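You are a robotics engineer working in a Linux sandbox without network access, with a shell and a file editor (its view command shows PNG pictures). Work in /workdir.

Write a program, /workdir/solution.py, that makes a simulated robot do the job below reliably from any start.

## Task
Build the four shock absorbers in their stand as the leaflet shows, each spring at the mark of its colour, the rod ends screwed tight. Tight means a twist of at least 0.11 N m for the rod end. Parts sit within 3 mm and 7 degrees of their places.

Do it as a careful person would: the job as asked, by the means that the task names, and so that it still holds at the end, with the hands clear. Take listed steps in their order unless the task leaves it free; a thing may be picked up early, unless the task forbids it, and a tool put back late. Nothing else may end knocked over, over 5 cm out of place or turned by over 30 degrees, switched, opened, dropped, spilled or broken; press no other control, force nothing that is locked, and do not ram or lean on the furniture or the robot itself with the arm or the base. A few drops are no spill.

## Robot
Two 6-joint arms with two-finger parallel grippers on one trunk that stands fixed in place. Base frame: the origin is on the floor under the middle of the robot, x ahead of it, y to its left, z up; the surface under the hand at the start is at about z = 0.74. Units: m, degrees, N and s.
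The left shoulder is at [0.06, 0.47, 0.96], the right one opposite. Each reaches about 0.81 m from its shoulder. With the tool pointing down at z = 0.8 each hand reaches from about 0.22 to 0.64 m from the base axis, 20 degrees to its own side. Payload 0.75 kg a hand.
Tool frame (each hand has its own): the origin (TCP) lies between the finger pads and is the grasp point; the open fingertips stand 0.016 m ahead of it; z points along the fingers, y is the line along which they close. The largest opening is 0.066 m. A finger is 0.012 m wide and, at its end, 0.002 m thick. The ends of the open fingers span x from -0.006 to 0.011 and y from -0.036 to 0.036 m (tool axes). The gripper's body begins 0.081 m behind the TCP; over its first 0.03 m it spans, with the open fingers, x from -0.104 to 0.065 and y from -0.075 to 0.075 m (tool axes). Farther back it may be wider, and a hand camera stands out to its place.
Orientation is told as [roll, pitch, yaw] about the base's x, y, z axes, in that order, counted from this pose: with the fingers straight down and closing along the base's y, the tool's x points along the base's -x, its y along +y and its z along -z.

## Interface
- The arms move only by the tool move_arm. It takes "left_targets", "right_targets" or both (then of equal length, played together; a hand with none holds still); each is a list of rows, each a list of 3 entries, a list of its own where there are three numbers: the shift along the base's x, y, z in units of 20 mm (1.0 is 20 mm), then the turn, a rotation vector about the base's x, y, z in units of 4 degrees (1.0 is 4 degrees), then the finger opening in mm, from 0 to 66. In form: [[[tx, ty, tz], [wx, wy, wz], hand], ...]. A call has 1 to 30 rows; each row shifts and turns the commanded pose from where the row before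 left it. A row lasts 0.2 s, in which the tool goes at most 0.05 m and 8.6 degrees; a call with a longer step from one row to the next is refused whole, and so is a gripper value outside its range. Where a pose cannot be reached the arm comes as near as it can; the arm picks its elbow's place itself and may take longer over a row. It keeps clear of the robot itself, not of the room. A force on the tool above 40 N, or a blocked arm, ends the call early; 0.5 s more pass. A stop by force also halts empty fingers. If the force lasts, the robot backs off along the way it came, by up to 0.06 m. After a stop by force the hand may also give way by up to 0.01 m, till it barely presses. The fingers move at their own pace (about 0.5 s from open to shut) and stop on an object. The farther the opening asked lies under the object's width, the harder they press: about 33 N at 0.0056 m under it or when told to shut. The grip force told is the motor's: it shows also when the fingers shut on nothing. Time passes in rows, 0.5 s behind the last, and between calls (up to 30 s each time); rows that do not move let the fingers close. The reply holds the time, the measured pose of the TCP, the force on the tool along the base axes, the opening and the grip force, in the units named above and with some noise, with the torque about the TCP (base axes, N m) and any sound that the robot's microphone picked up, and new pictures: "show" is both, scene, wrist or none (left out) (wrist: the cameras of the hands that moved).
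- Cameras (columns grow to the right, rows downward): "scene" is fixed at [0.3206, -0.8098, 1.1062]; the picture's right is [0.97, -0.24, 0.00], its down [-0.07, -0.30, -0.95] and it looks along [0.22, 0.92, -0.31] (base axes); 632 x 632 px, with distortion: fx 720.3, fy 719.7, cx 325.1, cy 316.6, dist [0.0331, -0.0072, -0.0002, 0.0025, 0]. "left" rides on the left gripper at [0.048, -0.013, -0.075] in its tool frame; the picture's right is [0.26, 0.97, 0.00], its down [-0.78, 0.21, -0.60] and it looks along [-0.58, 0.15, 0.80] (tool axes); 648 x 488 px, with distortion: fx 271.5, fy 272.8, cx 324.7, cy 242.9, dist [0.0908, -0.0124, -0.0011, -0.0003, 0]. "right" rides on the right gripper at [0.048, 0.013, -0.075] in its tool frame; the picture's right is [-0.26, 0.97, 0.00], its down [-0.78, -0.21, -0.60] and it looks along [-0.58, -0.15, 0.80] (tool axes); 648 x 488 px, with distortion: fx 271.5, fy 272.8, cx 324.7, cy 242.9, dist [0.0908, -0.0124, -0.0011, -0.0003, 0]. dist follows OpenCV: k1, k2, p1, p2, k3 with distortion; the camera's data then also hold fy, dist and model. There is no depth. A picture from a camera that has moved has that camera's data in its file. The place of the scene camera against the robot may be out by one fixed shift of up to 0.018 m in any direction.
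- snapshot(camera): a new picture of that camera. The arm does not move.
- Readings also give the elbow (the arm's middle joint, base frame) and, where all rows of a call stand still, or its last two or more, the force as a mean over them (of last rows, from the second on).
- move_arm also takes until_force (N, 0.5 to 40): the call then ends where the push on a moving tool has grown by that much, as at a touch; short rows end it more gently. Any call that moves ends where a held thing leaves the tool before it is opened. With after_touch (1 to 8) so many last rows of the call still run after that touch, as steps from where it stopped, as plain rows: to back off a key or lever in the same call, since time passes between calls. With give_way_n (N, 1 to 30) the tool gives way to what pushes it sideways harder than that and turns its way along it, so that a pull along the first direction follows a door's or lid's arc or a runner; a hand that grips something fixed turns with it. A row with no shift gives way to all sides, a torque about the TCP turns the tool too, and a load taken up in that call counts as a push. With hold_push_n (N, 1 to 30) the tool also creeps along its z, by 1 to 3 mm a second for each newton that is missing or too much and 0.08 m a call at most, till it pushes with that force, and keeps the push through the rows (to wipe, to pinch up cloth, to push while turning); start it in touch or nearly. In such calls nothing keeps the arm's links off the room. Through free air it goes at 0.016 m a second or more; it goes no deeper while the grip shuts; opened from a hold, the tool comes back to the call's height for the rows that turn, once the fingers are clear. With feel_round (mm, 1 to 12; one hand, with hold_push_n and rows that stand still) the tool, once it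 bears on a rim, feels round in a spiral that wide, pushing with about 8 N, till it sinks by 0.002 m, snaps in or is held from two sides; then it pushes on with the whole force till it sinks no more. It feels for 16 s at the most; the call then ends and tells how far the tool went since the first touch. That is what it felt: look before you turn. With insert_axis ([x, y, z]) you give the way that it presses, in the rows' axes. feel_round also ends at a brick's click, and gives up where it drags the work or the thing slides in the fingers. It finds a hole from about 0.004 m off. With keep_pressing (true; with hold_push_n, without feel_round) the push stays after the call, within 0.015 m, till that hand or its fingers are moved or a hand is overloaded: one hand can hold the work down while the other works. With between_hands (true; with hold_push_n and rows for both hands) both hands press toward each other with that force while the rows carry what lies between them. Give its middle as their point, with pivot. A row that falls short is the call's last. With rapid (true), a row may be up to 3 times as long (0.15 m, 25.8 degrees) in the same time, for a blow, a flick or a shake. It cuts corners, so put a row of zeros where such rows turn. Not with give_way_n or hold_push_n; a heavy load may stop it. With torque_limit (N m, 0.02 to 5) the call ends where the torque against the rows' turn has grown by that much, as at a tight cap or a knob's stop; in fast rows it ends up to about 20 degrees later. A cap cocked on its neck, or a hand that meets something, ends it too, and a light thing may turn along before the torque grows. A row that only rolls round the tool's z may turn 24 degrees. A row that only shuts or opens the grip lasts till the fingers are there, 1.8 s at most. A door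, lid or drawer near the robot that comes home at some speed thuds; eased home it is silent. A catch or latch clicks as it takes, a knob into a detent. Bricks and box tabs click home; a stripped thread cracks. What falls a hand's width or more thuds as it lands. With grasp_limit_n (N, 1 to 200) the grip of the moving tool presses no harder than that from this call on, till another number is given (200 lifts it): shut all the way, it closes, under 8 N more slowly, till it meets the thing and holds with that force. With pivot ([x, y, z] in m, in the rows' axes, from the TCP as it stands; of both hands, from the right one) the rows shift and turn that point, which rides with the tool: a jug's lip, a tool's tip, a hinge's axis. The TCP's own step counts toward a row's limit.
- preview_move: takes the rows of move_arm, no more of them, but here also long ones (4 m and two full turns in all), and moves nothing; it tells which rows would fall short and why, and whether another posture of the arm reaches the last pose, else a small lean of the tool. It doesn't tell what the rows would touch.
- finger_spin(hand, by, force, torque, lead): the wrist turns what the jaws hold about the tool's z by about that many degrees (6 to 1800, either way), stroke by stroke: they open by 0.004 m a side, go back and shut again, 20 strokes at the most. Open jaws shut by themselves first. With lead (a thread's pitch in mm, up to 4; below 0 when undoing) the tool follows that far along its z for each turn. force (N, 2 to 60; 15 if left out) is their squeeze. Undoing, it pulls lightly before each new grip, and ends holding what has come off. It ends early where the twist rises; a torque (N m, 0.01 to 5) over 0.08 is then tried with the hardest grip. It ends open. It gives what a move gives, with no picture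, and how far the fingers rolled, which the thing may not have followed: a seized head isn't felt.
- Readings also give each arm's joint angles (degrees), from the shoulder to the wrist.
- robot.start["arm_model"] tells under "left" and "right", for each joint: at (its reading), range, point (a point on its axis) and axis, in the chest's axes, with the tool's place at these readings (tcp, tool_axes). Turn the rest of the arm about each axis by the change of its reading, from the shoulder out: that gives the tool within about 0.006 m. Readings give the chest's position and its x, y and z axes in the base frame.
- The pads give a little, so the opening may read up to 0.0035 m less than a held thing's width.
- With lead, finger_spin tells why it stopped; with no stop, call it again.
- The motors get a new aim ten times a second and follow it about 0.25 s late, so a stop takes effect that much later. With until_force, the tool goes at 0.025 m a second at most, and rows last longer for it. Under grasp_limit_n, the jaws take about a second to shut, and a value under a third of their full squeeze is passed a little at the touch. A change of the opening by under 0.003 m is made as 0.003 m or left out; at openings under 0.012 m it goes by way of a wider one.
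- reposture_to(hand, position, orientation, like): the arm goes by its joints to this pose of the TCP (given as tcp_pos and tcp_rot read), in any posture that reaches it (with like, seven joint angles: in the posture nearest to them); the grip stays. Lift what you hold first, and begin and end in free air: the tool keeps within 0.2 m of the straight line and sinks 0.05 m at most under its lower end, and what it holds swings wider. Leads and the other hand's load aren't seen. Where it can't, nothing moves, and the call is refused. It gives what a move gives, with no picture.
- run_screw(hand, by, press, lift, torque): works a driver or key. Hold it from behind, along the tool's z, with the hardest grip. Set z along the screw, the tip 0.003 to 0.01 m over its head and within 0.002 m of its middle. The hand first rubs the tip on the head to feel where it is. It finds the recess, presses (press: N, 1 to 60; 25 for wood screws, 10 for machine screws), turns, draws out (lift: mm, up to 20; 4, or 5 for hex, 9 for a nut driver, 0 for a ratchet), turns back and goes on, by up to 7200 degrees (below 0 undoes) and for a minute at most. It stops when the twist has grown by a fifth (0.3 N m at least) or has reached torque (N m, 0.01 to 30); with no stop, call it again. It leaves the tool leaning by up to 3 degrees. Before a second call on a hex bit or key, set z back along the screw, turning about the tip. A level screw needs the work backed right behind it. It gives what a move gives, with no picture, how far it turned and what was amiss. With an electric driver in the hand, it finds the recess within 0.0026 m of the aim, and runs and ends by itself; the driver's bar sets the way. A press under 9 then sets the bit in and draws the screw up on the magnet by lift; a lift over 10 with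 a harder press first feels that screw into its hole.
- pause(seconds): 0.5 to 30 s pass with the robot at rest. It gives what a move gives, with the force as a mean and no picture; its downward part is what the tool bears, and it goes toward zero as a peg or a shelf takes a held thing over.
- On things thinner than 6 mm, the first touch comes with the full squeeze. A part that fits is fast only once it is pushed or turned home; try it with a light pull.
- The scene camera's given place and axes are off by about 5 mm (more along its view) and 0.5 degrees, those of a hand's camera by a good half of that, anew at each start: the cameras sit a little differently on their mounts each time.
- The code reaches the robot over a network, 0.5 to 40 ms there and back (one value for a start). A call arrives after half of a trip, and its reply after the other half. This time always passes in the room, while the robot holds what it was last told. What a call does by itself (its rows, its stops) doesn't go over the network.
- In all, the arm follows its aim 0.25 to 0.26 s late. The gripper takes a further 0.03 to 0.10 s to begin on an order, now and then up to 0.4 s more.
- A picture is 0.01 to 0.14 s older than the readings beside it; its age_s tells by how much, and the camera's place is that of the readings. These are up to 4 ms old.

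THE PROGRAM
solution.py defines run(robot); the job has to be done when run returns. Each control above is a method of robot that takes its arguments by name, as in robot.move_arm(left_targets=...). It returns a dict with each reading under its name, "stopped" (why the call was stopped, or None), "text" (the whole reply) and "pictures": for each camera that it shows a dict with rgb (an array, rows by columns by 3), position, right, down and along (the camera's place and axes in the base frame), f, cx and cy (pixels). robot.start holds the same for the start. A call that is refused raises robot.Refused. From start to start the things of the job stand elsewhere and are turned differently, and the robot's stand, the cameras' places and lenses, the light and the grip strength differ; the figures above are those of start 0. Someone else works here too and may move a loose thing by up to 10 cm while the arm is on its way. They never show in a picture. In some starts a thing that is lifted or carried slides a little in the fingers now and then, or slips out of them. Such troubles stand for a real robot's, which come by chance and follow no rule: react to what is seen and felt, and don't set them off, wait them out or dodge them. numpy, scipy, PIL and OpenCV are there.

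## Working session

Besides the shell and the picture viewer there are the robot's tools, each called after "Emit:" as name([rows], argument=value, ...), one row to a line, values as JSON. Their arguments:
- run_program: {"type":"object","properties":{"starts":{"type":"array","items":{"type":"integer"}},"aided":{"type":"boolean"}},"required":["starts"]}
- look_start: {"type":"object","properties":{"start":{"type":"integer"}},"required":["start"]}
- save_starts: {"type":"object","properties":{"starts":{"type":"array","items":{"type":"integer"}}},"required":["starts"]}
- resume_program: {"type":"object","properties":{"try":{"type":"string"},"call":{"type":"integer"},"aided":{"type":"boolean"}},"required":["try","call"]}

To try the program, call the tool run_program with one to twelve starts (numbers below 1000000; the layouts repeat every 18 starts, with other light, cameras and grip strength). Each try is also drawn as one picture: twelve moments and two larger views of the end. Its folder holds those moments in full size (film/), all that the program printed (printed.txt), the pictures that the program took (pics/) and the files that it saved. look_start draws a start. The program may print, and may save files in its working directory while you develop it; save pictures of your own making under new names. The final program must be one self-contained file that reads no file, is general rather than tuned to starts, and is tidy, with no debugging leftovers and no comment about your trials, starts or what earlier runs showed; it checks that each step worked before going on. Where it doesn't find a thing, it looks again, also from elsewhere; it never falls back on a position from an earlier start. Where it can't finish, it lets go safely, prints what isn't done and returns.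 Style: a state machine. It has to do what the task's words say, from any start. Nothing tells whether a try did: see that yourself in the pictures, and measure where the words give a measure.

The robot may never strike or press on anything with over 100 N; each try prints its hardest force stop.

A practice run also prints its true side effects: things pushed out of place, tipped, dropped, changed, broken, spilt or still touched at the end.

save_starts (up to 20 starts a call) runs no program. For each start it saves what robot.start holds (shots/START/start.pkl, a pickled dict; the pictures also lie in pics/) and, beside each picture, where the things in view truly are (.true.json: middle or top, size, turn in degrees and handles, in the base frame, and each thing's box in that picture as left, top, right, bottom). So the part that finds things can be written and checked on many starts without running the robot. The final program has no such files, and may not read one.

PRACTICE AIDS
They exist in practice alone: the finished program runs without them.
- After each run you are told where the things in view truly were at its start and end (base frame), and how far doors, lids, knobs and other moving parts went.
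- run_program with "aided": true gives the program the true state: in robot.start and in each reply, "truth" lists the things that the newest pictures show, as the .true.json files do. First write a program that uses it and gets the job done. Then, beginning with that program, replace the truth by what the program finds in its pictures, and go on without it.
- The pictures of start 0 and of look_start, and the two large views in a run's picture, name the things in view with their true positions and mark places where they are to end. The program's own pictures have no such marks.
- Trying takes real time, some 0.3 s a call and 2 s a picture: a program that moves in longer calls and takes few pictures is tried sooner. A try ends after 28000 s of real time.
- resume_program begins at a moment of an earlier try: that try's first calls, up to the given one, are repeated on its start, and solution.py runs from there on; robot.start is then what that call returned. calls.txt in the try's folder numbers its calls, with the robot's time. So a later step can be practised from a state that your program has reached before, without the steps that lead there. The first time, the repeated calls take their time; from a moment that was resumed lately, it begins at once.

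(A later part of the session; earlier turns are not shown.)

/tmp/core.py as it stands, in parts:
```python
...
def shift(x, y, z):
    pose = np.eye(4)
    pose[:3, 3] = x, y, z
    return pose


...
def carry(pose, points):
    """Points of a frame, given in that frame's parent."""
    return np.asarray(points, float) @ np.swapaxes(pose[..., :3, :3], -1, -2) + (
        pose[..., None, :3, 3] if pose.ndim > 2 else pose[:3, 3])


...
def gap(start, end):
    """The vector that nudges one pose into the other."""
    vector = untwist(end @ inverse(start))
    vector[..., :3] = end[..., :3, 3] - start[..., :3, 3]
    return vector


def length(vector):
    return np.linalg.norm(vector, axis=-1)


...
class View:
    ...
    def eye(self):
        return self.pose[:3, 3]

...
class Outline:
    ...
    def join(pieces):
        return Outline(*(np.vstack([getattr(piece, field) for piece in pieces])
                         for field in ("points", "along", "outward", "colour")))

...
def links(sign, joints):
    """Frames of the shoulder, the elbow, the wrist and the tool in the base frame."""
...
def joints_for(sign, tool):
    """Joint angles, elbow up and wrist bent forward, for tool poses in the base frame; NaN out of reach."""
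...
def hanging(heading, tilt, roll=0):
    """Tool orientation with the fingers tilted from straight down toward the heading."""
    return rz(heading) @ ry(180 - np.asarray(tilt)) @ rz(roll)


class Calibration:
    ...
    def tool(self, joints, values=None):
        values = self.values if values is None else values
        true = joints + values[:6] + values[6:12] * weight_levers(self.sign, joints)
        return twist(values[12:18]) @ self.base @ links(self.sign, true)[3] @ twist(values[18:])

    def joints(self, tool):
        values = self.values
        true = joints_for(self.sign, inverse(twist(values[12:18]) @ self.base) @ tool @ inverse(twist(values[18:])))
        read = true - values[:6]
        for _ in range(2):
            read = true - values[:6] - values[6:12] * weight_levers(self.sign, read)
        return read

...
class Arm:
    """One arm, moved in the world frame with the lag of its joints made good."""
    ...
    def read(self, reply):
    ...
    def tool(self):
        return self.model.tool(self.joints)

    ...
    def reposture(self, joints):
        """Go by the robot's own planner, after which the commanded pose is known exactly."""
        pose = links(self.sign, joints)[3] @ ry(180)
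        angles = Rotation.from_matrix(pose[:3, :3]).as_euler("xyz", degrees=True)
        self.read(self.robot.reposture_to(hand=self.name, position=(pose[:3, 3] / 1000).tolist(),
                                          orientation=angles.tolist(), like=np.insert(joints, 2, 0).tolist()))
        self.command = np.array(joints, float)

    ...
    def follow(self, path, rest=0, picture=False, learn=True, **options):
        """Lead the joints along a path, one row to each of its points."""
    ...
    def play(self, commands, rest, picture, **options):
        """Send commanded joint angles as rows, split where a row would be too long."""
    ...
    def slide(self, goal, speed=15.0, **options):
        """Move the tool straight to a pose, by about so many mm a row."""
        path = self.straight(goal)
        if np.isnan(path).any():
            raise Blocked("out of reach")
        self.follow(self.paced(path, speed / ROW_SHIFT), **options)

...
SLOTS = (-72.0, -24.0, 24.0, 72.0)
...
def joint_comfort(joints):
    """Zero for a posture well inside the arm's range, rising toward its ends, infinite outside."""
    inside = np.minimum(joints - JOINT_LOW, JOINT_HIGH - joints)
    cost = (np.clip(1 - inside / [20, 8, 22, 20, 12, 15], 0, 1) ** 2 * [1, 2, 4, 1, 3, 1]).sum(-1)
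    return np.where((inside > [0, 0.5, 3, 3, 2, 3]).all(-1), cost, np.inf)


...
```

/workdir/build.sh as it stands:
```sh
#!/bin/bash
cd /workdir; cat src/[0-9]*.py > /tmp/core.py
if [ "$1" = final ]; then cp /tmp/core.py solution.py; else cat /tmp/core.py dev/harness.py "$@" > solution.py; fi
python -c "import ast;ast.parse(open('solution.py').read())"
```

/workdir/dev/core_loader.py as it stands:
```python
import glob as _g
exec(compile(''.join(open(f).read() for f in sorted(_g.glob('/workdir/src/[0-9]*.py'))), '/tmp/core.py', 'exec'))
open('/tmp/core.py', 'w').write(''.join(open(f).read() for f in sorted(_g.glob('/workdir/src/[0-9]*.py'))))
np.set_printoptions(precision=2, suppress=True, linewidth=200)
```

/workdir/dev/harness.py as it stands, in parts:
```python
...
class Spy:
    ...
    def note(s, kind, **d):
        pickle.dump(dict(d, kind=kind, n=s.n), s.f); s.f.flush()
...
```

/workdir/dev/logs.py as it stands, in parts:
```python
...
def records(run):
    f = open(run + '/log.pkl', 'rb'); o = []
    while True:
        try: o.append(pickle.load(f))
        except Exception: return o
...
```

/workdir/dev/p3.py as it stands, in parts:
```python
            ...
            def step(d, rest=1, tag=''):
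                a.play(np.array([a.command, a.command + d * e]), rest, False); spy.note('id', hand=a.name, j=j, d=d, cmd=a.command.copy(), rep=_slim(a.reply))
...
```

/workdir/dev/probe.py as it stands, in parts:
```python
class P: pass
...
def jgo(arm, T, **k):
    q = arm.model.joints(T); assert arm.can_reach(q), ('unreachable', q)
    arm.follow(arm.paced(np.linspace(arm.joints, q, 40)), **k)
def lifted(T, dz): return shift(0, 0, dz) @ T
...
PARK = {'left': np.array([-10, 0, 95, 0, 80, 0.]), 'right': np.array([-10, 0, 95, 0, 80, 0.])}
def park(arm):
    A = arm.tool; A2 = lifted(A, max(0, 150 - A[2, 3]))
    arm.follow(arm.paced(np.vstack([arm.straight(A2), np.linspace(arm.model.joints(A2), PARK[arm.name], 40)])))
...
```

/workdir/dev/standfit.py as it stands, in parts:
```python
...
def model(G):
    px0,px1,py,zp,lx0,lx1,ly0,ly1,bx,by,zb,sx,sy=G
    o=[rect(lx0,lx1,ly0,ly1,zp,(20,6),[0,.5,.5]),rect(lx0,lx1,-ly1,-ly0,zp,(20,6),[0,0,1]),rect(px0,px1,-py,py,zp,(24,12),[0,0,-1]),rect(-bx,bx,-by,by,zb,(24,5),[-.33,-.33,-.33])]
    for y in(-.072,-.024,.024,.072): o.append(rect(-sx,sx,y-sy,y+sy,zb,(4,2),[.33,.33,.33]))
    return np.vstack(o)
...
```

```bash
cd /workdir && cat > /tmp/x.py <<'E'
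exec(open('/workdir/dev/logs.py').read())
np.set_printoptions(precision=2,suppress=True,linewidth=220)
class Rb: pass
for r in records('/workdir/runs/009_start2'):
    if r['kind']=='id' and r['hand']=='left' and r['j'] in (0,1,3):
        rb=Rb(); rb.start=r['rep']; A=Arm(rb,'left',np.eye(4))
        g=gap(links(-1,r['cmd'])[3],links(-1,A.joints)[3])
        print(r['j'],'%5.2f'%r['d'],'%.1f'%r['rep']['clock'],A.joints-r['cmd'],g, np.delete(r['rep']['left_joint angles'],2))
E
python /tmp/x.py; python - <<'E'
import sys; sys.argv=['']
exec(open('/workdir/dev/logs.py').read())
R=[r for r in records('/workdir/runs/009_start2') if r['kind']=='call']
print(R[10]['rep'])
E
```

```text
0  1.08 6.8 [-0.06  0.5   0.62  0.67  0.08 -0.14] [ -1.91   2.65 -10.94   0.54   1.24   0.35] [ 46.   40.6  73.5 -79.3  55.2 109.8]
0  0.00 7.6 [-0.04  0.57  0.48  0.76  0.21 -0.24] [ -1.91   2.55 -10.94   0.57   1.25   0.44] [ 46.   40.6  73.5 -79.3  55.2 109.8]
0  0.00 8.3 [-0.04  0.58  0.48  0.76  0.21 -0.22] [ -1.91   2.55 -11.04   0.57   1.25   0.44] [ 46.   40.6  73.5 -79.3  55.2 109.8]
0  0.10 9.3 [-0.13  0.6   0.46  0.76  0.21 -0.22] [ -1.34   3.39 -11.14   0.57   1.25   0.54] [ 46.   40.6  73.5 -79.3  55.1 109.8]
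0  0.10 10.2 [-0.2   0.67  0.4   0.76  0.23 -0.21] [ -0.77   4.03 -11.44   0.57   1.25   0.64] [ 46.1  40.6  73.5 -79.3  55.1 109.8]
0  0.20 11.3 [-0.1   0.64  0.47  0.17  0.24  0.29] [ -0.82   3.   -10.04   0.53   0.77   0.5 ] [ 46.4  40.6  73.5 -79.8  55.2 110.2]
0  0.00 12.0 [-0.1   0.62  0.49  0.26  0.12  0.19] [ -0.92   2.7  -10.34   0.52   0.88   0.39] [ 46.4  40.6  73.5 -79.7  55.1 110.1]
0  0.12 13.0 [-0.22  0.62  0.47  0.39  0.1   0.13] [ -0.32   3.73 -10.54   0.47   0.97   0.51] [ 46.4  40.6  73.4 -79.6  55.1 110.1]
0 -0.10 13.9 [-0.13  0.64  0.45  0.39  0.09  0.13] [ -0.8    2.79 -10.64   0.47   0.97   0.41] [ 46.4  40.6  73.4 -79.6  55.1 110.1]
0 -0.10 14.9 [-0.02  0.67  0.43  0.39  0.09  0.13] [ -1.38   1.76 -10.74   0.47   0.97   0.31] [ 46.4  40.6  73.5 -79.6  55.1 110.1]
0 -0.10 15.8 [ 0.07  0.67  0.46  0.4  -0.14  0.13] [ -1.85   0.22 -11.24   0.39   1.04   0.01] [ 46.4  40.7  73.5 -79.6  54.8 110.1]
0 -0.10 16.8 [ 0.15  0.64  0.57  0.31 -0.26  0.2 ] [ -2.43  -0.72 -11.44   0.39   1.04  -0.19] [ 46.4  40.7  73.5 -79.6  54.8 110.1]
0 -0.10 17.7 [ 0.09  0.68  0.55  0.23 -0.41  0.25] [ -1.9   -0.76 -11.74   0.36   1.02  -0.28] [ 46.2  40.7  73.5 -79.6  54.6 110.1]
0 -0.10 18.7 [ 0.19  0.69  0.47  0.39  0.03 -0.04] [ -2.67  -0.4  -11.24   0.63   1.06  -0.03] [ 46.2  40.7  73.5 -79.6  55.  109.9]
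0 -0.50 19.6 [ 0.16  0.72  0.5   0.2  -0.07  0.02] [ -2.29  -0.41 -11.44   0.7    0.99  -0.13] [ 45.6  40.7  73.6 -79.7  54.9 109.9]
0  0.00 20.4 [ 0.15  0.67  0.64  0.1  -0.18  0.1 ] [ -2.39  -0.41 -11.64   0.71   0.99  -0.23] [ 45.6  40.7  73.6 -79.7  54.9 109.9]
0  0.00 21.1 [ 0.16  0.72  0.56  0.17 -0.07  0.04] [ -2.39  -0.31 -11.74   0.74   1.01  -0.14] [ 45.6  40.7  73.6 -79.7  54.9 109.9]
0  0.08 22.1 [ 0.07  0.71  0.53  0.3  -0.11 -0.05] [ -1.94   0.44 -11.84   0.69   1.1   -0.06] [ 45.6  40.7  73.6 -79.7  54.8 109.9]
0  0.10 23.0 [-0.05  0.66  0.64  0.23 -0.23  0.  ] [ -1.38   1.39 -11.94   0.69   1.1   -0.06] [ 45.6  40.7  73.6 -79.7  54.8 109.9]
0  0.10 24.0 [-0.13  0.74  0.5   0.32 -0.1  -0.1 ] [ -0.81   2.23 -11.94   0.73   1.11   0.13] [ 45.6  40.7  73.6 -79.7  54.8 109.9]
0 -0.74 24.9 [ 0.21  0.72  0.6   0.18 -0.14  0.3 ] [ -2.75  -0.97 -12.04   0.48   1.    -0.16] [ 45.2  40.7  73.6 -79.7  54.8 110.2]
1  2.60 25.9 [ 0.11  0.32  0.73 -0.05 -0.27  0.15] [-2.42 -0.01 -8.12  0.52  0.72 -0.32] [ 45.2  42.9  73.6 -79.9  54.8 110. ]
1  0.00 26.6 [ 0.13  0.38  0.63  0.03 -0.15  0.08] [-2.42 -0.01 -8.22  0.56  0.74 -0.23] [ 45.2  43.   73.6 -79.9  54.8 110. ]
1  0.00 27.4 [ 0.13  0.39  0.63  0.02 -0.16  0.1 ] [-2.42 -0.01 -8.32  0.56  0.74 -0.23] [ 45.2  43.   73.6 -79.9  54.8 110. ]
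1  0.10 28.3 [ 0.13  0.35  0.64 -0.02 -0.16  0.14] [-2.39 -0.04 -7.86  0.52  0.68 -0.23] [ 45.2  43.   73.6 -79.9  54.8 110. ]
1  0.10 29.3 [ 0.11  0.32  0.58  0.09 -0.2   0.01] [-2.26 -0.07 -7.5   0.49  0.73 -0.25] [ 45.1  43.1  73.6 -79.9  54.8 110. ]
1  0.20 30.2 [ 0.08  0.25  0.64  0.08 -0.23  0.32] [-2.19  0.26 -7.07  0.2   0.64 -0.13] [ 45.1  43.3  73.6 -79.9  54.8 110.3]
1  0.00 31.0 [ 0.08  0.26  0.64  0.07 -0.23  0.33] [-2.19  0.26 -7.17  0.2   0.64 -0.13] [ 45.1  43.3  73.6 -79.9  54.8 110.3]
1 -1.40 31.9 [ 0.1   1.67  0.65  0.12 -0.18  0.05] [ -2.75   0.73 -22.24   1.44   1.73  -0.18] [ 45.1  43.3  73.6 -79.8  54.8 109.9]
1 -0.10 32.9 [ 0.08  1.73  0.66  0.13 -0.19  0.06] [ -2.67   0.84 -23.     1.48   1.79  -0.17] [ 45.1  43.2  73.6 -79.8  54.8 109.9]
1 -0.10 33.8 [ 0.08  1.8   0.62  0.31 -0.2  -0.21] [ -2.79   0.86 -23.97   1.62   1.99  -0.2 ] [ 45.1  43.2  73.6 -79.7  54.8 109.7]
1 -0.10 34.8 [ 0.08  1.9   0.61  0.33 -0.19 -0.28] [ -2.8    0.87 -24.93   1.73   2.08  -0.21] [ 45.1  43.2  73.6 -79.6  54.8 109.6]
1 -0.10 35.7 [ 0.1   1.96  0.56  0.07 -0.16  0.27] [ -2.51   0.48 -24.69   1.44   1.79  -0.11] [ 45.1  43.2  73.6 -79.9  54.8 110.2]
1 -0.10 36.7 [ 0.09  2.02  0.59  0.07 -0.17  0.29] [ -2.52   0.59 -25.45   1.48   1.85  -0.11] [ 45.1  43.1  73.6 -79.9  54.8 110.2]
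1 -0.10 37.6 [ 0.06  2.04  0.65  0.06 -0.26  0.11] [ -2.43   0.7  -26.12   1.66   1.96  -0.23] [ 45.1  43.1  73.6 -79.9  54.8 110. ]
1 -0.50 38.6 [ 0.09  2.19  0.53  0.38 -0.17 -0.37] [ -2.56   0.53 -27.73   1.94   2.28  -0.21] [ 45.1  42.7  73.6 -79.6  54.8 109.6]
1  0.00 39.3 [ 0.1   2.18  0.55  0.25 -0.14 -0.24] [ -2.56   0.53 -27.43   1.94   2.17  -0.21] [ 45.1  42.7  73.6 -79.6  54.8 109.6]
1  0.00 40.0 [ 0.08  2.15  0.57  0.25 -0.15 -0.26] [ -2.46   0.73 -27.23   1.94   2.17  -0.21] [ 45.1  42.6  73.6 -79.7  54.8 109.6]
1  1.60 41.0 [ 0.06  0.52  0.62  0.12 -0.25  0.31] [-2.05  0.43 -9.93  0.34  0.85 -0.1 ] [ 45.1  42.6  73.6 -79.8  54.8 110.2]
1  0.10 42.0 [ 0.09  0.5   0.56  0.03 -0.1   0.46] [-2.03  0.4  -8.97  0.28  0.67  0.  ] [ 45.1  42.6  73.6 -79.9  54.8 110.3]
1  0.10 42.9 [ 0.06  0.41  0.52  0.58 -0.2  -0.23] [-2.41  0.48 -9.31  0.4   1.12 -0.07] [ 45.1  42.7  73.6 -79.4  54.8 109.8]
1 -1.50 43.9 [ 0.06  1.88  0.55  0.6  -0.19 -0.32] [ -2.75   0.82 -25.14   1.54   2.21  -0.1 ] [ 45.1  42.6  73.6 -79.3  54.8 109.6]
3  1.28 63.8 [ 0.04  1.47  0.8  -0.13 -0.15  0.07] [ -2.42   1.45 -20.32   1.56   1.53  -0.21] [ 45.1  42.2  74.3 -78.9  54.8 110.1]
3  0.00 64.5 [ 0.04  1.46  0.77 -0.12 -0.16  0.07] [ -2.32   1.45 -20.12   1.53   1.51  -0.2 ] [ 45.1  42.2  74.3 -78.9  54.8 110.1]
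3  0.00 65.2 [ 0.05  1.47  0.8  -0.25 -0.12  0.17] [ -2.32   1.45 -20.02   1.57   1.42  -0.2 ] [ 45.1  42.2  74.3 -78.9  54.8 110.1]
3  0.10 66.2 [ 0.05  1.45  0.8  -0.35 -0.12  0.19] [ -2.2    1.4  -19.57   1.59   1.34  -0.23] [ 45.1  42.2  74.3 -78.9  54.8 110.1]
3  0.10 67.2 [ 0.05  1.42  0.84 -0.4  -0.19  0.42] [ -2.18   1.26 -19.41   1.4    1.26  -0.22] [ 45.1  42.2  74.3 -78.9  54.9 110.3]
3  0.20 68.1 [ 0.05  1.41  0.83 -0.35 -0.18  0.42] [ -2.24   1.28 -19.4    1.37   1.29  -0.2 ] [ 45.1  42.2  74.3 -78.6  54.8 110.3]
3  0.00 68.8 [ 0.05  1.4   0.83 -0.34 -0.18  0.4 ] [ -2.24   1.28 -19.3    1.37   1.29  -0.2 ] [ 45.1  42.2  74.3 -78.6  54.8 110.3]
3 -0.08 69.8 [ 0.05  1.4   0.82 -0.25 -0.18  0.38] [ -2.33   1.31 -19.4    1.31   1.34  -0.16] [ 45.1  42.1  74.3 -78.6  54.8 110.3]
3 -0.10 70.8 [ 0.05  1.38  0.83 -0.16 -0.18  0.42] [ -2.46   1.35 -19.56   1.21   1.38  -0.11] [ 45.1  42.1  74.3 -78.6  54.8 110.3]
3 -0.10 71.7 [ 0.05  1.37  0.83 -0.05 -0.18  0.41] [ -2.58   1.4  -19.71   1.15   1.45  -0.07] [ 45.1  42.1  74.4 -78.6  54.8 110.3]
3 -0.10 72.7 [ 0.05  1.35  0.82  0.07 -0.17  0.38] [ -2.7    1.44 -19.77   1.09   1.51  -0.03] [ 45.1  42.1  74.3 -78.6  54.8 110.3]
3 -0.10 73.6 [ 0.06  1.35  0.8   0.18 -0.17  0.39] [ -2.82   1.38 -19.83   0.99   1.56   0.02] [ 45.1  42.1  74.3 -78.6  54.8 110.3]
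3 -0.10 74.5 [ 0.04  1.26  0.89  0.27 -0.18  0.4 ] [ -3.04   1.72 -19.78   0.92   1.62   0.07] [ 45.1  42.1  74.3 -78.6  54.8 110.3]
3 -0.10 75.5 [ 0.04  1.21  1.01  0.17 -0.25  0.51] [ -3.16   1.76 -19.84   0.9    1.6    0.01] [ 45.1  42.1  74.3 -78.6  54.8 110.2]
3 -0.50 76.4 [ 0.04  1.28  0.8   0.26 -0.02  0.36] [ -2.85   1.98 -19.21   0.97   1.55   0.19] [ 45.1  42.   74.3 -79.2  54.9 110.2]
3  0.00 77.2 [ 0.02  1.23  0.84  0.22 -0.12  0.34] [ -2.75   1.88 -19.01   0.98   1.55   0.09] [ 45.1  42.   74.3 -79.2  54.9 110.2]
3  0.00 77.9 [ 0.02  1.23  0.84  0.22 -0.12  0.34] [ -2.75   1.88 -19.01   0.98   1.55   0.09] [ 45.1  42.   74.3 -79.2  54.9 110.2]
3  0.28 78.9 [ 0.01  1.16  0.95 -0.13 -0.24  0.39] [ -2.42   1.76 -18.1    1.12   1.35  -0.12] [ 45.1  42.   74.3 -79.2  54.9 110.2]
3  0.10 79.8 [ 0.02  1.23  0.76  0.17 -0.08  0.1 ] [ -2.5    1.82 -18.24   1.17   1.5    0.02] [ 45.1  42.   74.3 -79.   54.9 110.1]
3  0.10 80.8 [ 0.    1.16  0.87 -0.01 -0.2   0.17] [ -2.38   1.77 -17.89   1.2    1.42  -0.12] [ 45.1  42.   74.3 -79.   54.9 110.1]
3 -0.84 81.7 [ 0.02  1.21  0.75  0.38 -0.27  0.02] [ -2.58   1.25 -18.74   1.01   1.67  -0.09] [ 45.1  42.   74.3 -79.5  54.7 110. ]
{'stopped': None, 'text': "clock: 12.0\nleft_tcp_pos: [0.5952, 0.1421, 0.9531]\nleft_tcp_rot: [-12.7, -67.9, 27.5]\nleft_ft_force: [-4.3, 5.8, 1.4]\nleft_mean force: [-5.3, 4.57, 1.79]\nleft_moment: [0.19, -0.11, 0.23]\nleft_grip_width: 0.066\nleft_gripper_force: 0.1\nleft_joint angles: [46.4, 40.6, 0.0, 73.5, -79.7, 55.1, 110.1]\nleft_elbow: [0.2261, 0.2959, 1.1491]\nright_tcp_pos: [0.4304, -0.5352, 1.0252]\nright_tcp_rot: [0.0, -3.6, -9.9]\nright_ft_force: [8.8, -1.3, 0.9]\nright_mean force: [8.57, -1.23, 1.27]\nright_moment: [-0.03, 0.14, -0.02]\nright_grip_width: 0.066\nright_gripper_force: 0.0\nright_joint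 angles: [-10.0, 1.2, 0.0, 95.4, 0.0, 79.9, -0.2]\nright_elbow: [0.125, -0.4809, 1.2591]\nleft joints allow a turn about the tool's z of: [280.0, -60.0]\nchest position: [-0.0, 0.0, 0.9601]\nchest axes: [[1.0, 0.0, 0.0], [0.0, 1.0, 0.0], [0.0, 0.0, 1.0]]", 'clock': 12.0, 'left_tcp_pos': [0.5952, 0.1421, 0.9531], 'left_tcp_rot': [-12.7, -67.9, 27.5], 'left_ft_force': [-4.3, 5.8, 1.4], 'left_mean force': [-5.3, 4.57, 1.79], 'left_moment': [0.19, -0.11, 0.23], 'left_grip_width': 0.066, 'left_gripper_force': 0.1, 'left_joint angles': [46.4, 40.6, 0.0, 73.5, -79.7, 55.1, 110.1], 'left_elbow': [0.2261, 0.2959, 1.1491], 'right_tcp_pos': [0.4304, -0.5352, 1.0252], 'right_tcp_rot': [0.0, -3.6, -9.9], 'right_ft_force': [8.8, -1.3, 0.9], 'right_mean force': [8.57, -1.23, 1.27], 'right_moment': [-0.03, 0.14, -0.02], 'right_grip_width': 0.066, 'right_gripper_force': 0.0, 'right_joint angles': [-10.0, 1.2, 0.0, 95.4, 0.0, 79.9, -0.2], 'right_elbow': [0.125, -0.4809, 1.2591], "left joints allow a turn about the tool's z of": [280.0, -60.0], 'chest position': [-0.0, 0.0, 0.9601], 'chest axes': [[1.0, 0.0, 0.0], [0.0, 1.0, 0.0], [0.0, 0.0, 1.0]], 'pictures': {}}
```

```bash
cd /workdir && cat > /tmp/x.py <<'E'
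exec(open('/workdir/dev/logs.py').read())
np.set_printoptions(precision=2,suppress=True,linewidth=220)
class Rb: pass
def jac(sg,q):
    T=links(sg,q)[3]; J=np.array([gap(T,links(sg,q+1e-3*e)[3])/1e-3 for e in np.eye(6)]).T
    J[:3]*=1e-3*180/np.pi; return J
for h,sg in (('left',-1),('right',1)):
  D=[]
  for r in records('/workdir/runs/009_start2'):
    if r['kind']=='id' and r['hand']==h:
        p=r['rep']; rb=Rb(); rb.start=p; A=Arm(rb,h,np.eye(4))
        q=(A.joints+np.delete(p[h+'_joint angles'],2))/2
        F=np.r_[p.get(h+'_mean force',p[h+'_ft_force']),p[h+'_moment']]
        tau=jac(sg,q).T@F; D.append(np.r_[r['cmd']-q,tau,r['j'],r['d']])
        if h=='left' and r['j'] in (2,4): print(r['j'],'%5.2f'%r['d'],r['cmd']-q,tau,q)
  D=np.array(D)
  for j in range(6):
    a=np.polyfit(D[:,j],D[:,6+j],1); print(h,j,a,'res deg',np.std(D[:,6+j]-np.polyval(a,D[:,j]))/abs(a[0]),'tau range',D[:,6+j].min(),D[:,6+j].max(),'lag',D[:,j].min(),D[:,j].max())
E
python /tmp/x.py
```

```text
2  1.92 [-0.05 -1.82 -0.18 -0.19  0.22 -0.14] [ 2.59  1.77 -2.48 -0.66 -3.15  0.04] [ 45.09  42.62  75.1  -79.81  54.78 110.14]
2  0.00 [-0.05 -1.81 -0.19 -0.18  0.22 -0.14] [ 2.7   2.12 -2.05 -0.47 -3.06  0.03] [ 45.09  42.61  75.11 -79.82  54.78 110.14]
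2  0.00 [-0.06 -1.83 -0.15 -0.23  0.16 -0.1 ] [ 2.63  1.95 -2.04 -0.45 -2.94  0.06] [ 45.1   42.63  75.07 -79.77  54.84 110.1 ]
2  0.10 [-0.07 -1.82 -0.21 -0.43  0.16  0.21] [ 2.01  2.21 -1.02 -0.33 -2.27 -0.02] [ 45.11  42.62  75.23 -79.57  54.84 109.79]
2  0.10 [-0.07 -1.81 -0.13 -0.48  0.16  0.27] [ 1.41  2.54 -0.14 -0.12 -1.68 -0.11] [ 45.11  42.61  75.25 -79.52  54.84 109.73]
2  0.20 [-0.06 -1.73 -0.06 -0.49  0.21  0.08] [ 2.95  1.61 -2.36 -0.58 -2.89  0.06] [ 45.1   42.53  75.38 -79.51  54.79 109.92]
2  0.00 [-0.07 -1.75 -0.03 -0.52  0.15  0.1 ] [ 2.69  1.53 -2.19 -0.56 -2.68  0.04] [ 45.11  42.55  75.35 -79.48  54.85 109.9 ]
2 -0.72 [-0.06 -1.71 -0.79 -0.51  0.19  0.3 ] [ 0.16  2.57  1.46  0.59 -0.34 -0.01] [ 45.1   42.51  75.39 -79.49  54.81 109.7 ]
2 -0.10 [-0.07 -1.71 -0.88 -0.46  0.17  0.26] [-0.16  2.93  1.79  0.64 -0.19 -0.03] [ 45.11  42.51  75.38 -79.54  54.83 109.74]
2 -0.10 [-0.06 -1.66 -0.92 -0.49  0.17  0.3 ] [-0.21  3.8   2.48  0.9  -0.2  -0.03] [ 45.1   42.46  75.32 -79.51  54.83 109.7 ]
2 -0.10 [-0.06 -1.62 -1.01 -0.32  0.17  0.05] [-0.15  3.07  2.17  1.02 -0.02  0.1 ] [ 45.1   42.42  75.31 -79.68  54.83 109.95]
2 -0.10 [-0.07 -1.62 -1.09 -0.27  0.14  0.02] [-0.1   2.12  1.6   0.76  0.09  0.07] [ 45.11  42.42  75.29 -79.73  54.86 109.98]
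2 -0.10 [-0.06 -1.59 -1.01 -0.32  0.19  0.08] [ 0.11  2.4   1.12  0.54 -0.56  0.03] [ 45.1   42.39  75.11 -79.68  54.81 109.92]
2 -0.10 [-0.06 -1.59 -1.1  -0.26  0.17  0.04] [-0.16  3.05  2.14  0.82 -0.17 -0.03] [ 45.1   42.39  75.1  -79.74  54.83 109.96]
2 -0.50 [-0.05 -1.55 -1.08 -0.29  0.14  0.06] [-1.    2.46  2.49  0.92  0.49  0.01] [ 45.09  42.35  74.58 -79.71  54.86 109.94]
2  0.00 [-0.05 -1.55 -1.05 -0.3   0.08  0.07] [-0.68  2.71  2.47  0.92  0.3   0.  ] [ 45.09  42.35  74.55 -79.7   54.92 109.93]
2  0.00 [-0.06 -1.53 -1.04 -0.32  0.08  0.09] [-0.65  2.44  2.2   0.79  0.25 -0.03] [ 45.1   42.33  74.54 -79.68  54.92 109.91]
2  0.92 [-0.05 -1.5  -0.2  -0.32  0.13  0.13] [ 1.98  1.4  -1.37 -0.55 -1.95 -0.1 ] [ 45.09  42.3   74.62 -79.68  54.87 109.87]
2  0.10 [-0.05 -1.48 -0.11 -0.39  0.15  0.17] [ 1.49  1.45 -1.55 -0.55 -1.99 -0.03] [ 45.09  42.28  74.63 -79.61  54.85 109.83]
2  0.10 [-0.06 -1.5  -0.03 -0.41  0.09  0.18] [ 1.87  1.31 -1.67 -0.5  -2.04 -0.  ] [ 45.1   42.3   74.65 -79.59  54.91 109.82]
2 -1.16 [-0.05 -1.44 -0.86 -0.51  0.1   0.44] [-1.14  2.56  2.52  0.8   0.48 -0.06] [ 45.09  42.24  74.32 -79.49  54.9  109.56]
4  1.48 [-0.06 -1.2  -0.81 -0.3   0.06  0.16] [-0.41  1.82  1.7   0.54  0.28 -0.07] [ 45.1   42.    74.27 -79.56  56.42 109.84]
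4  0.00 [-0.07 -1.2  -0.74 -0.31  0.06  0.17] [-0.42  1.24  1.31  0.4   0.33 -0.06] [ 45.11  42.    74.2  -79.55  56.42 109.83]
4  0.00 [-0.06 -1.2  -0.73 -0.32  0.06  0.17] [-0.42  1.17  1.16  0.34  0.3  -0.05] [ 45.1   42.    74.19 -79.54  56.42 109.83]
4  0.10 [-0.05 -1.16 -0.78 -0.29  0.22  0.14] [ 0.69  1.04  1.01  0.35  0.01 -0.07] [ 45.09  41.96  74.24 -79.57  56.36 109.86]
4  0.10 [-0.05 -1.14 -0.71 -0.33  0.27  0.18] [-0.38  1.09  1.13  0.31  0.28 -0.07] [ 45.09  41.94  74.17 -79.53  56.41 109.82]
4  0.20 [-0.04 -1.14 -0.69 -0.33  0.18  0.17] [-0.77  0.85  1.6   0.47  0.55 -0.07] [ 45.08  41.94  74.15 -79.53  56.7  109.83]
4  0.00 [-0.02 -1.11 -0.68 -0.3   0.24  0.15] [-1.14  1.    1.72  0.49  0.65 -0.08] [ 45.06  41.91  74.14 -79.56  56.64 109.85]
4 -0.28 [-0.03 -1.13 -0.63 -0.33 -0.09  0.05] [-0.55  0.93  0.94  0.44  0.24  0.06] [ 45.07  41.93  74.09 -79.53  56.69 109.95]
4 -0.10 [-0.03 -1.13 -0.62 -0.34 -0.19  0.06] [-0.48  0.33  0.65  0.3   0.34  0.04] [ 45.07  41.93  74.08 -79.52  56.69 109.94]
4 -0.10 [-0.05 -1.15 -0.48 -0.38 -0.32  0.1 ] [-1.07  0.44  0.99  0.25  0.8  -0.02] [ 45.09  41.95  73.94 -79.48  56.72 109.9 ]
4 -0.10 [-0.04 -1.15 -0.5  -0.32 -0.21  0.06] [ 1.01  0.79 -0.15 -0.03 -0.4   0.  ] [ 45.08  41.95  73.96 -79.54  56.51 109.94]
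4 -0.10 [-0.04 -1.16 -0.49 -0.34 -0.33  0.24] [-0.92  0.66  0.9   0.21  0.64 -0.02] [ 45.08  41.96  73.95 -79.52  56.53 109.76]
4 -0.10 [-0.04 -1.13 -0.53 -0.31 -0.37  0.21] [ 0.11  1.41  1.29  0.4   0.32 -0.07] [ 45.08  41.93  73.99 -79.55  56.47 109.79]
4 -0.10 [-0.05 -1.15 -0.48 -0.35 -0.53  0.24] [-0.45  1.07  0.91  0.29  0.32 -0.02] [ 45.09  41.95  73.94 -79.51  56.53 109.76]
4 -0.50 [-0.05 -1.13 -0.43 -0.4  -0.33  0.36] [-0.65  0.58  1.2   0.33  0.92 -0.05] [ 45.09  41.93  73.89 -79.46  55.83 109.64]
4  0.00 [-0.04 -1.1  -0.47 -0.36 -0.27  0.34] [-0.68  0.78  1.48  0.45  1.03 -0.03] [ 45.08  41.9   73.93 -79.5   55.77 109.66]
4  0.00 [-0.05 -1.13 -0.41 -0.41 -0.33  0.37] [-0.75  0.81  1.41  0.43  0.96 -0.02] [ 45.09  41.93  73.87 -79.45  55.83 109.63]
4  0.48 [-0.04 -1.12 -0.39 -0.27  0.18 -0.1 ] [ 1.31 -0.11 -1.46 -0.34 -1.05  0.07] [ 45.08  41.92  73.85 -79.59  55.8  110.1 ]
4  0.10 [-0.03 -1.08 -0.48 -0.17  0.35 -0.22] [ 2.19  0.19 -2.32 -0.63 -1.94  0.06] [ 45.07  41.88  73.94 -79.69  55.73 110.22]
4  0.10 [-0.04 -1.1  -0.5  -0.2   0.44 -0.2 ] [ 2.    0.61 -2.02 -0.53 -1.92  0.06] [ 45.08  41.9   73.96 -79.66  55.74 110.2 ]
4 -0.94 [-0.04 -1.1  -0.52 -0.14 -0.3  -0.25] [ 0.13 -0.02 -0.05 -0.03  0.2   0.  ] [ 45.08  41.9   73.98 -79.72  55.54 110.25]
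left 0 [-5.01  0.08] res deg 0.2153971583288713 tau range -1.893339924449252 2.9474259303129937 lag -0.1971120102787367 0.21034694947797306
left 1 [-3.06 -2.72] res deg 0.14517286723221035 tau range -2.1588234971128544 3.7992819924706556 lag -2.1968179858426 -0.2754869565186624
left 2 [-3.11 -1.76] res deg 0.3170792544084129 tau range -2.481955662230369 2.5213621580211942 lag -1.0955551017007963 -0.029145566951456203
left 3 [-0.46 -0.05] res deg 0.7841784678392911 tau range -0.6553359620619525 1.0245061645216638 lag -0.7322281175653416 0.3913287491062647
left 4 [-2.68 -0.12] res deg 0.38855754133548565 tau range -3.1501796737638825 1.9335926600890296 lag -0.5283513319686861 0.4407425963176834
left 5 [-0.03 -0.01] res deg 1.7533870093179935 tau range -0.11420491456097727 0.12585179731632395 lag -0.4276734735343837 0.43803888474224095
right 0 [ 1.8  -0.02] res deg 0.26650110615037415 tau range -1.3376097138699101 0.9542297978687452 lag -0.10461482917099119 0.19844332897851302
right 1 [-1.67 -1.32] res deg 0.4215272712138054 tau range -1.928914125092502 3.871376347512619 lag -2.129234668895947 -0.19271090211442043
right 2 [-5.49 -2.21] res deg 0.24193450303708383 tau range -3.5843524446747055 3.6207971479851655 lag -0.7899765116865467 0.25779402396976536
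right 3 [-0.04 -0.03] res deg 3.1494426274596785 tau range -0.3897425258415521 0.2869886851541691 lag -0.2953834416212153 0.5925287557088197
right 4 [-1.45 -0.21] res deg 0.6292759500126508 tau range -2.2843438534078535 1.9960684932510653 lag -0.5293605264471992 0.3704185990419617
right 5 [-0.15 -0.01] res deg 0.47380179180409115 tau range -0.14083931365923114 0.13887173497849686 lag -0.600100578267984 0.566771009246736
```

```bash
cd /workdir && cat > dev/p4.py <<'E'
RESUME = None
def setup(spy):
    st = P(); st.arms = {h: Arm(spy, h, shift(-486, -11, -749)) for h in ('left', 'right')}
    for a in st.arms.values(): a.reposture(PARK[a.name])
    return st
def pjac(a, point):
    p = carry(a.tool, point); return np.array([(carry(a.model.tool(a.joints + .01 * e), point) - p) / .01 for e in np.eye(6)]).T
def stepA(a, goal, point, ztol, rest=1):
    e = carry(goal, point) - carry(a.tool, point); J = pjac(a, point); d = np.zeros(6)
    if abs(e[2]) < ztol: d[[0, 2]] = np.linalg.solve(J[:2][:, [0, 2]], e[:2])
    else: d[:3] = np.linalg.solve(J[:, :3], e)
    a.follow([a.joints + d], rest=rest)
def stepB(a, goal, point, ztol, rest=1):
    e = carry(goal, point) - carry(a.tool, point)
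    if abs(e[2]) < ztol: e[2] = 0
    c = joints_for(a.sign, shift(*e) @ links(a.sign, a.command)[3])
    a.play(np.array([a.command, c]), rest, False)
def stepC(a, goal, point, ztol, rest=1):
    e = carry(goal, point) - carry(a.tool, point); J = pjac(a, point); d = np.zeros(6)
    if abs(e[2]) < ztol: d[[0, 2]] = np.linalg.solve(J[:2][:, [0, 2]], e[:2])
    else: d[:3] = np.linalg.solve(J[:, :3], e)
    a.play(np.array([a.command, a.command + d]), rest, False)
def stepD(a, goal, point, ztol, rest=1):
    e = carry(goal, point) - carry(a.tool, point); J = pjac(a, point); d = np.zeros(6)
    if abs(e[2]) >= ztol: d[:3] = np.linalg.solve(J[:, :3], e)
    else: d[[0, 3, 4]] = np.linalg.lstsq(J[:2][:, [0, 3, 4]] * [.3, 1, 1], e[:2], rcond=None)[0] * [.3, 1, 1]
    a.play(np.array([a.command, a.command + d]), rest, False)
def stage(st, spy, L, R, ck):
    v = int(spy.start['left_tcp_pos'][0] * 1e4) + int(spy.start['left_tcp_pos'][1] * 1e4)
    rng = np.random.default_rng(v); point = np.array([4.4, 0, 18.])
    for trial in range(12):
        a = (L, R)[trial // 6]; s = a.sign; k = trial % 4; step = (stepA, stepB, stepC, stepD)[k]
        if trial == 6: park(L)
        while True:
            G = shift(0, rng.choice(SLOTS), 110) @ hanging(s * rng.uniform(10, 70), rng.uniform(25, 40), rng.choice([0, 180]))
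            if np.isfinite(joint_comfort(a.model.joints(G))) and np.isfinite(joint_comfort(a.model.joints(lifted(G, 50)))): break
        jgo(a, lifted(G, 50)); a.slide(lifted(G, 12), 12, rest=1); E = [carry(a.tool, point) - carry(lifted(G, 12), point)]
        for z in (7, 4, 2, 2, 2, 2, 2, 2, 0, -2, -4):
            step(a, lifted(G, z), point, 0.8); E.append(carry(a.tool, point) - carry(lifted(G, z), point))
            spy.note('m', k=k, hand=a.name, z=z, e=E[-1], q=a.joints.copy(), c=a.command.copy(), G=G, trial=trial)
        print('ABCD'[k], a.name[0], ' '.join('%.1f' % length(e[:2]) for e in E))
E
./build.sh dev/probe.py dev/p4.py
```

```text
(no output)
```

Emit:
run_program(starts=[0,2,3], aided=true)

```text
start 0: the program ran to its end; ended at 205 s after 160 calls; force stops 0; side effects: none; picture: runs/010_start0/film.png
truly, at the start (base frame, m): shock damper middle [0.489, 0.146, 0.766], turned -90.0 degrees; preload collar middle [0.389, 0.193, 0.753], turned -85.0 degrees; coil spring middle [0.572, -0.075, 0.778], turned -75.0 degrees; spring cup middle [0.386, 0.033, 0.756], turned 118.0 degrees; shock damper middle [0.489, 0.194, 0.766], turned -90.0 degrees; preload collar middle [0.561, 0.03, 0.753], turned 138.0 degrees; coil spring middle [0.552, -0.172, 0.778], turned -90.0 degrees; spring cup middle [0.354, -0.019, 0.756], turned -120.0 degrees; shock damper middle [0.489, 0.242, 0.766], turned -90.0 degrees; preload collar middle [0.393, 0.247, 0.753], turned 37.0 degrees; coil spring middle [0.552, -0.22, 0.778], turned -90.0 degrees; spring cup middle [0.622, -0.211, 0.756], turned -2.0 degrees; shock damper middle [0.489, 0.29, 0.766], turned -90.0 degrees; preload collar middle [0.372, 0.29, 0.753], turned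 -90.0 degrees; coil spring middle [0.525, -0.285, 0.778], turned 163.0 degrees; spring cup middle [0.478, -0.342, 0.747], turned -9.0 degrees
truly, at the end (base frame, m): shock damper middle [0.489, 0.146, 0.766], turned -90.0 degrees; preload collar middle [0.389, 0.193, 0.753], turned -85.0 degrees; coil spring middle [0.572, -0.075, 0.778], turned -75.0 degrees; spring cup middle [0.386, 0.033, 0.756], turned 118.0 degrees; shock damper middle [0.489, 0.194, 0.766], turned -90.0 degrees; preload collar middle [0.561, 0.03, 0.753], turned 138.0 degrees; coil spring middle [0.552, -0.172, 0.778], turned -90.0 degrees; spring cup middle [0.354, -0.019, 0.756], turned -120.0 degrees; shock damper middle [0.489, 0.242, 0.766], turned -90.0 degrees; preload collar middle [0.393, 0.247, 0.753], turned 37.0 degrees; coil spring middle [0.552, -0.22, 0.778], turned -90.0 degrees; spring cup middle [0.622, -0.211, 0.756], turned -2.0 degrees; shock damper middle [0.489, 0.29, 0.766], turned -90.0 degrees; preload collar middle [0.372, 0.29, 0.753], turned -90.0 degrees; coil spring middle [0.525, -0.285, 0.778], turned 163.0 degrees; spring cup middle [0.478, -0.342, 0.747], turned -9.0 degrees
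CK setup 2
A l 0.9 1.7 2.1 0.5 0.5 0.5 0.8 0.8 0.5 1.5 1.8 1.0
B l 0.9 0.9 1.1 1.0 0.4 0.6 1.2 1.7 1.7 1.7 3.0 1.9
C l 0.3 1.8 2.1 0.3 1.9 1.7 1.0 0.8 1.2 0.9 1.0 1.0
D l 1.3 0.4 2.6 1.2 1.2 1.2 0.5 0.6 0.6 0.5 0.1 0.2
A l 2.9 1.0 0.7 0.9 1.9 1.0 0.8 0.6 1.0 1.8 1.6 0.8
B l 1.6 0.5 0.6 1.0 1.1 1.8 1.0 0.9 0.9 1.2 1.1 1.4
C r 1.3 0.1 0.2 0.4 0.5 0.6 0.9 1.3 0.3 0.3 0.2 0.5
D r 1.8 0.9 1.1 1.5 1.3 1.6 1.4 0.6 1.0 1.6 1.9 0.6
A r 0.9 2.1 1.1 1.3 1.2 0.9 3.2 3.7 4.0 1.1 1.8 1.6
B r 1.3 1.9 1.7 0.6 0.7 0.7 1.0 1.9 1.1 1.9 1.6 1.2
C r 1.6 0.5 1.0 1.6 2.3 1.0 0.9 1.0 1.3 0.6 0.2 0.4
D r 1.2 0.8 0.8 1.6 0.8 0.6 0.4 0.5 0.8 0.8 0.8 1.5
CK end 160

start 2: the program ran to its end; ended at 210 s after 160 calls; force stops 0; side effects: none; picture: runs/010_start2/film.png
truly, at the start (base frame, m): shock damper middle [0.439, 0.146, 0.766], turned -90.0 degrees; preload collar middle [0.308, 0.012, 0.753], turned 11.0 degrees; coil spring middle [0.515, -0.042, 0.778], turned -107.0 degrees; spring cup middle [0.327, -0.094, 0.756], turned 4.0 degrees; shock damper middle [0.439, 0.194, 0.766], turned -90.0 degrees; preload collar middle [0.327, 0.116, 0.753], turned 14.0 degrees; coil spring middle [0.523, -0.102, 0.778], turned 124.0 degrees; spring cup middle [0.33, -0.135, 0.756], turned 120.0 degrees; shock damper middle [0.439, 0.242, 0.766], turned -90.0 degrees; preload collar middle [0.358, 0.246, 0.753], turned -42.0 degrees; coil spring middle [0.462, -0.21, 0.778], turned -129.0 degrees; spring cup middle [0.384, -0.225, 0.756], turned 57.0 degrees; shock damper middle [0.439, 0.29, 0.766], turned -90.0 degrees; preload collar middle [0.291, 0.271, 0.753], turned 79.0 degrees; coil spring middle [0.455, -0.314, 0.769], turned 5.0 degrees; spring cup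 middle [0.562, -0.314, 0.747], turned -42.0 degrees
truly, at the end (base frame, m): shock damper middle [0.439, 0.146, 0.766], turned -90.0 degrees; preload collar middle [0.308, 0.012, 0.753], turned 11.0 degrees; coil spring middle [0.515, -0.042, 0.778], turned -107.0 degrees; spring cup middle [0.327, -0.094, 0.756], turned 4.0 degrees; shock damper middle [0.439, 0.194, 0.766], turned -90.0 degrees; preload collar middle [0.327, 0.116, 0.753], turned 14.0 degrees; coil spring middle [0.523, -0.102, 0.778], turned 124.0 degrees; spring cup middle [0.33, -0.135, 0.756], turned 120.0 degrees; shock damper middle [0.439, 0.242, 0.766], turned -90.0 degrees; preload collar middle [0.358, 0.246, 0.753], turned -42.0 degrees; coil spring middle [0.462, -0.21, 0.778], turned -129.0 degrees; spring cup middle [0.384, -0.225, 0.756], turned 57.0 degrees; shock damper middle [0.439, 0.29, 0.766], turned -90.0 degrees; preload collar middle [0.291, 0.271, 0.753], turned 79.0 degrees; coil spring middle [0.455, -0.314, 0.769], turned 5.0 degrees; spring cup middle [0.562, -0.314, 0.747], turned -42.0 degrees
CK setup 2
A l 0.5 1.0 1.0 0.3 0.2 0.7 0.8 1.2 0.2 1.2 1.2 1.4
B l 0.6 0.4 0.5 0.1 0.6 0.8 1.4 2.3 1.7 0.4 0.5 0.7
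C l 0.9 1.2 1.5 2.0 0.3 0.4 0.4 1.4 1.3 0.5 0.2 1.1
D l 0.7 1.3 2.1 1.4 2.3 2.8 1.3 0.3 0.6 1.0 0.9 1.6
A l 0.8 0.5 0.1 1.1 1.2 0.8 1.5 1.4 0.5 0.5 0.5 0.7
B l 0.5 0.5 0.7 0.4 1.1 1.2 1.7 1.5 0.6 0.6 1.5 2.5
C r 0.9 1.3 1.6 2.1 1.4 0.2 1.4 2.3 0.1 1.0 2.2 1.4
D r 0.3 1.9 0.4 0.1 0.1 0.1 0.2 0.2 0.3 1.1 0.9 0.3
A r 0.5 1.5 0.9 1.6 1.1 0.8 1.2 0.5 1.6 0.3 1.3 1.1
B r 1.2 0.1 0.3 1.1 0.7 0.6 0.7 0.7 0.7 0.7 0.6 0.8
C r 0.8 0.7 0.7 1.8 1.3 0.7 0.5 0.1 0.1 0.1 0.1 0.7
D r 1.1 1.2 2.0 0.7 0.8 1.3 1.2 1.1 0.5 0.9 0.4 0.3
CK end 160

start 3: the program ran to its end; ended at 186 s after 159 calls; force stops 0; side effects: none; picture: runs/010_start3/film.png
truly, at the start (base frame, m): shock damper middle [0.439, 0.196, 0.766], turned -90.0 degrees; preload collar middle [0.528, -0.004, 0.753], turned -128.0 degrees; coil spring middle [0.459, -0.085, 0.778], turned 167.0 degrees; spring cup middle [0.324, 0.079, 0.756], turned 20.0 degrees; shock damper middle [0.439, 0.244, 0.766], turned -90.0 degrees; coil spring middle [0.525, -0.107, 0.778], turned -5.0 degrees; spring cup middle [0.367, 0.145, 0.756], turned -72.0 degrees; shock damper middle [0.439, 0.292, 0.766], turned -90.0 degrees; coil spring middle [0.502, -0.189, 0.778], turned 119.0 degrees; spring cup middle [0.422, -0.17, 0.756], turned -90.0 degrees; shock damper middle [0.439, 0.34, 0.766], turned -90.0 degrees; preload collar middle [0.292, 0.337, 0.753], turned 15.0 degrees; coil spring middle [0.456, -0.286, 0.769], turned -74.0 degrees; spring cup middle [0.371, -0.277, 0.747], turned -133.0 degrees; rod end middle [0.342, -0.074, 0.761], turned -90.0 degrees; rod end middle [0.312, -0.114, 0.754], turned -33.0 degrees
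truly, at the end (base frame, m): shock damper middle [0.439, 0.196, 0.766], turned -90.0 degrees; preload collar middle [0.528, -0.004, 0.753], turned -128.0 degrees; coil spring middle [0.459, -0.085, 0.778], turned 167.0 degrees; spring cup middle [0.324, 0.079, 0.756], turned 20.0 degrees; shock damper middle [0.439, 0.244, 0.766], turned -90.0 degrees; preload collar middle [0.292, 0.249, 0.753], turned -177.0 degrees; coil spring middle [0.525, -0.107, 0.778], turned -5.0 degrees; spring cup middle [0.367, 0.145, 0.756], turned -72.0 degrees; shock damper middle [0.439, 0.292, 0.766], turned -90.0 degrees; preload collar middle [0.322, 0.292, 0.753], turned -90.0 degrees; coil spring middle [0.502, -0.189, 0.778], turned 119.0 degrees; spring cup middle [0.422, -0.17, 0.756], turned -90.0 degrees; shock damper middle [0.439, 0.34, 0.766], turned -90.0 degrees; preload collar middle [0.292, 0.337, 0.753], turned 15.0 degrees; coil spring middle [0.456, -0.286, 0.769], turned -74.0 degrees; spring cup middle [0.371, -0.277, 0.747], turned -133.0 degrees
CK setup 2
A l 0.7 2.3 0.6 0.6 0.8 0.5 1.7 1.9 2.2 1.8 0.5 0.3
B l 2.2 2.0 1.7 0.4 0.3 0.4 0.4 0.4 0.4 1.3 1.7 0.7
C l 2.8 1.2 1.7 2.2 0.6 0.4 0.6 0.6 0.8 0.8 1.1 0.9
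D l 0.8 1.2 1.3 1.1 1.6 2.1 1.5 1.6 1.6 0.9 1.0 0.5
A l 1.0 1.5 0.7 0.5 0.6 0.4 0.3 0.7 1.0 0.3 0.4 0.5
B l 1.6 1.3 1.2 1.0 1.2 1.1 1.6 1.5 2.2 2.9 0.9 0.8
C r 1.5 1.1 1.7 1.7 1.3 1.0 1.1 1.6 1.2 0.8 0.7 0.7
D r 0.9 0.5 2.0 0.6 0.5 0.4 0.4 2.0 1.0 0.9 0.6 0.2
A r 0.7 1.6 2.2 0.7 2.1 0.8 1.1 0.8 1.5 1.1 0.3 0.2
B r 0.8 0.4 0.7 1.3 1.0 1.6 0.6 0.7 0.9 1.6 0.6 0.8
C r 0.9 1.9 1.0 1.0 0.9 1.2 1.2 1.1 1.4 1.6 0.3 0.7
D r 1.8 1.6 1.4 2.0 1.1 0.9 1.6 0.4 0.5 0.4 0.6 0.9
CK end 159
```

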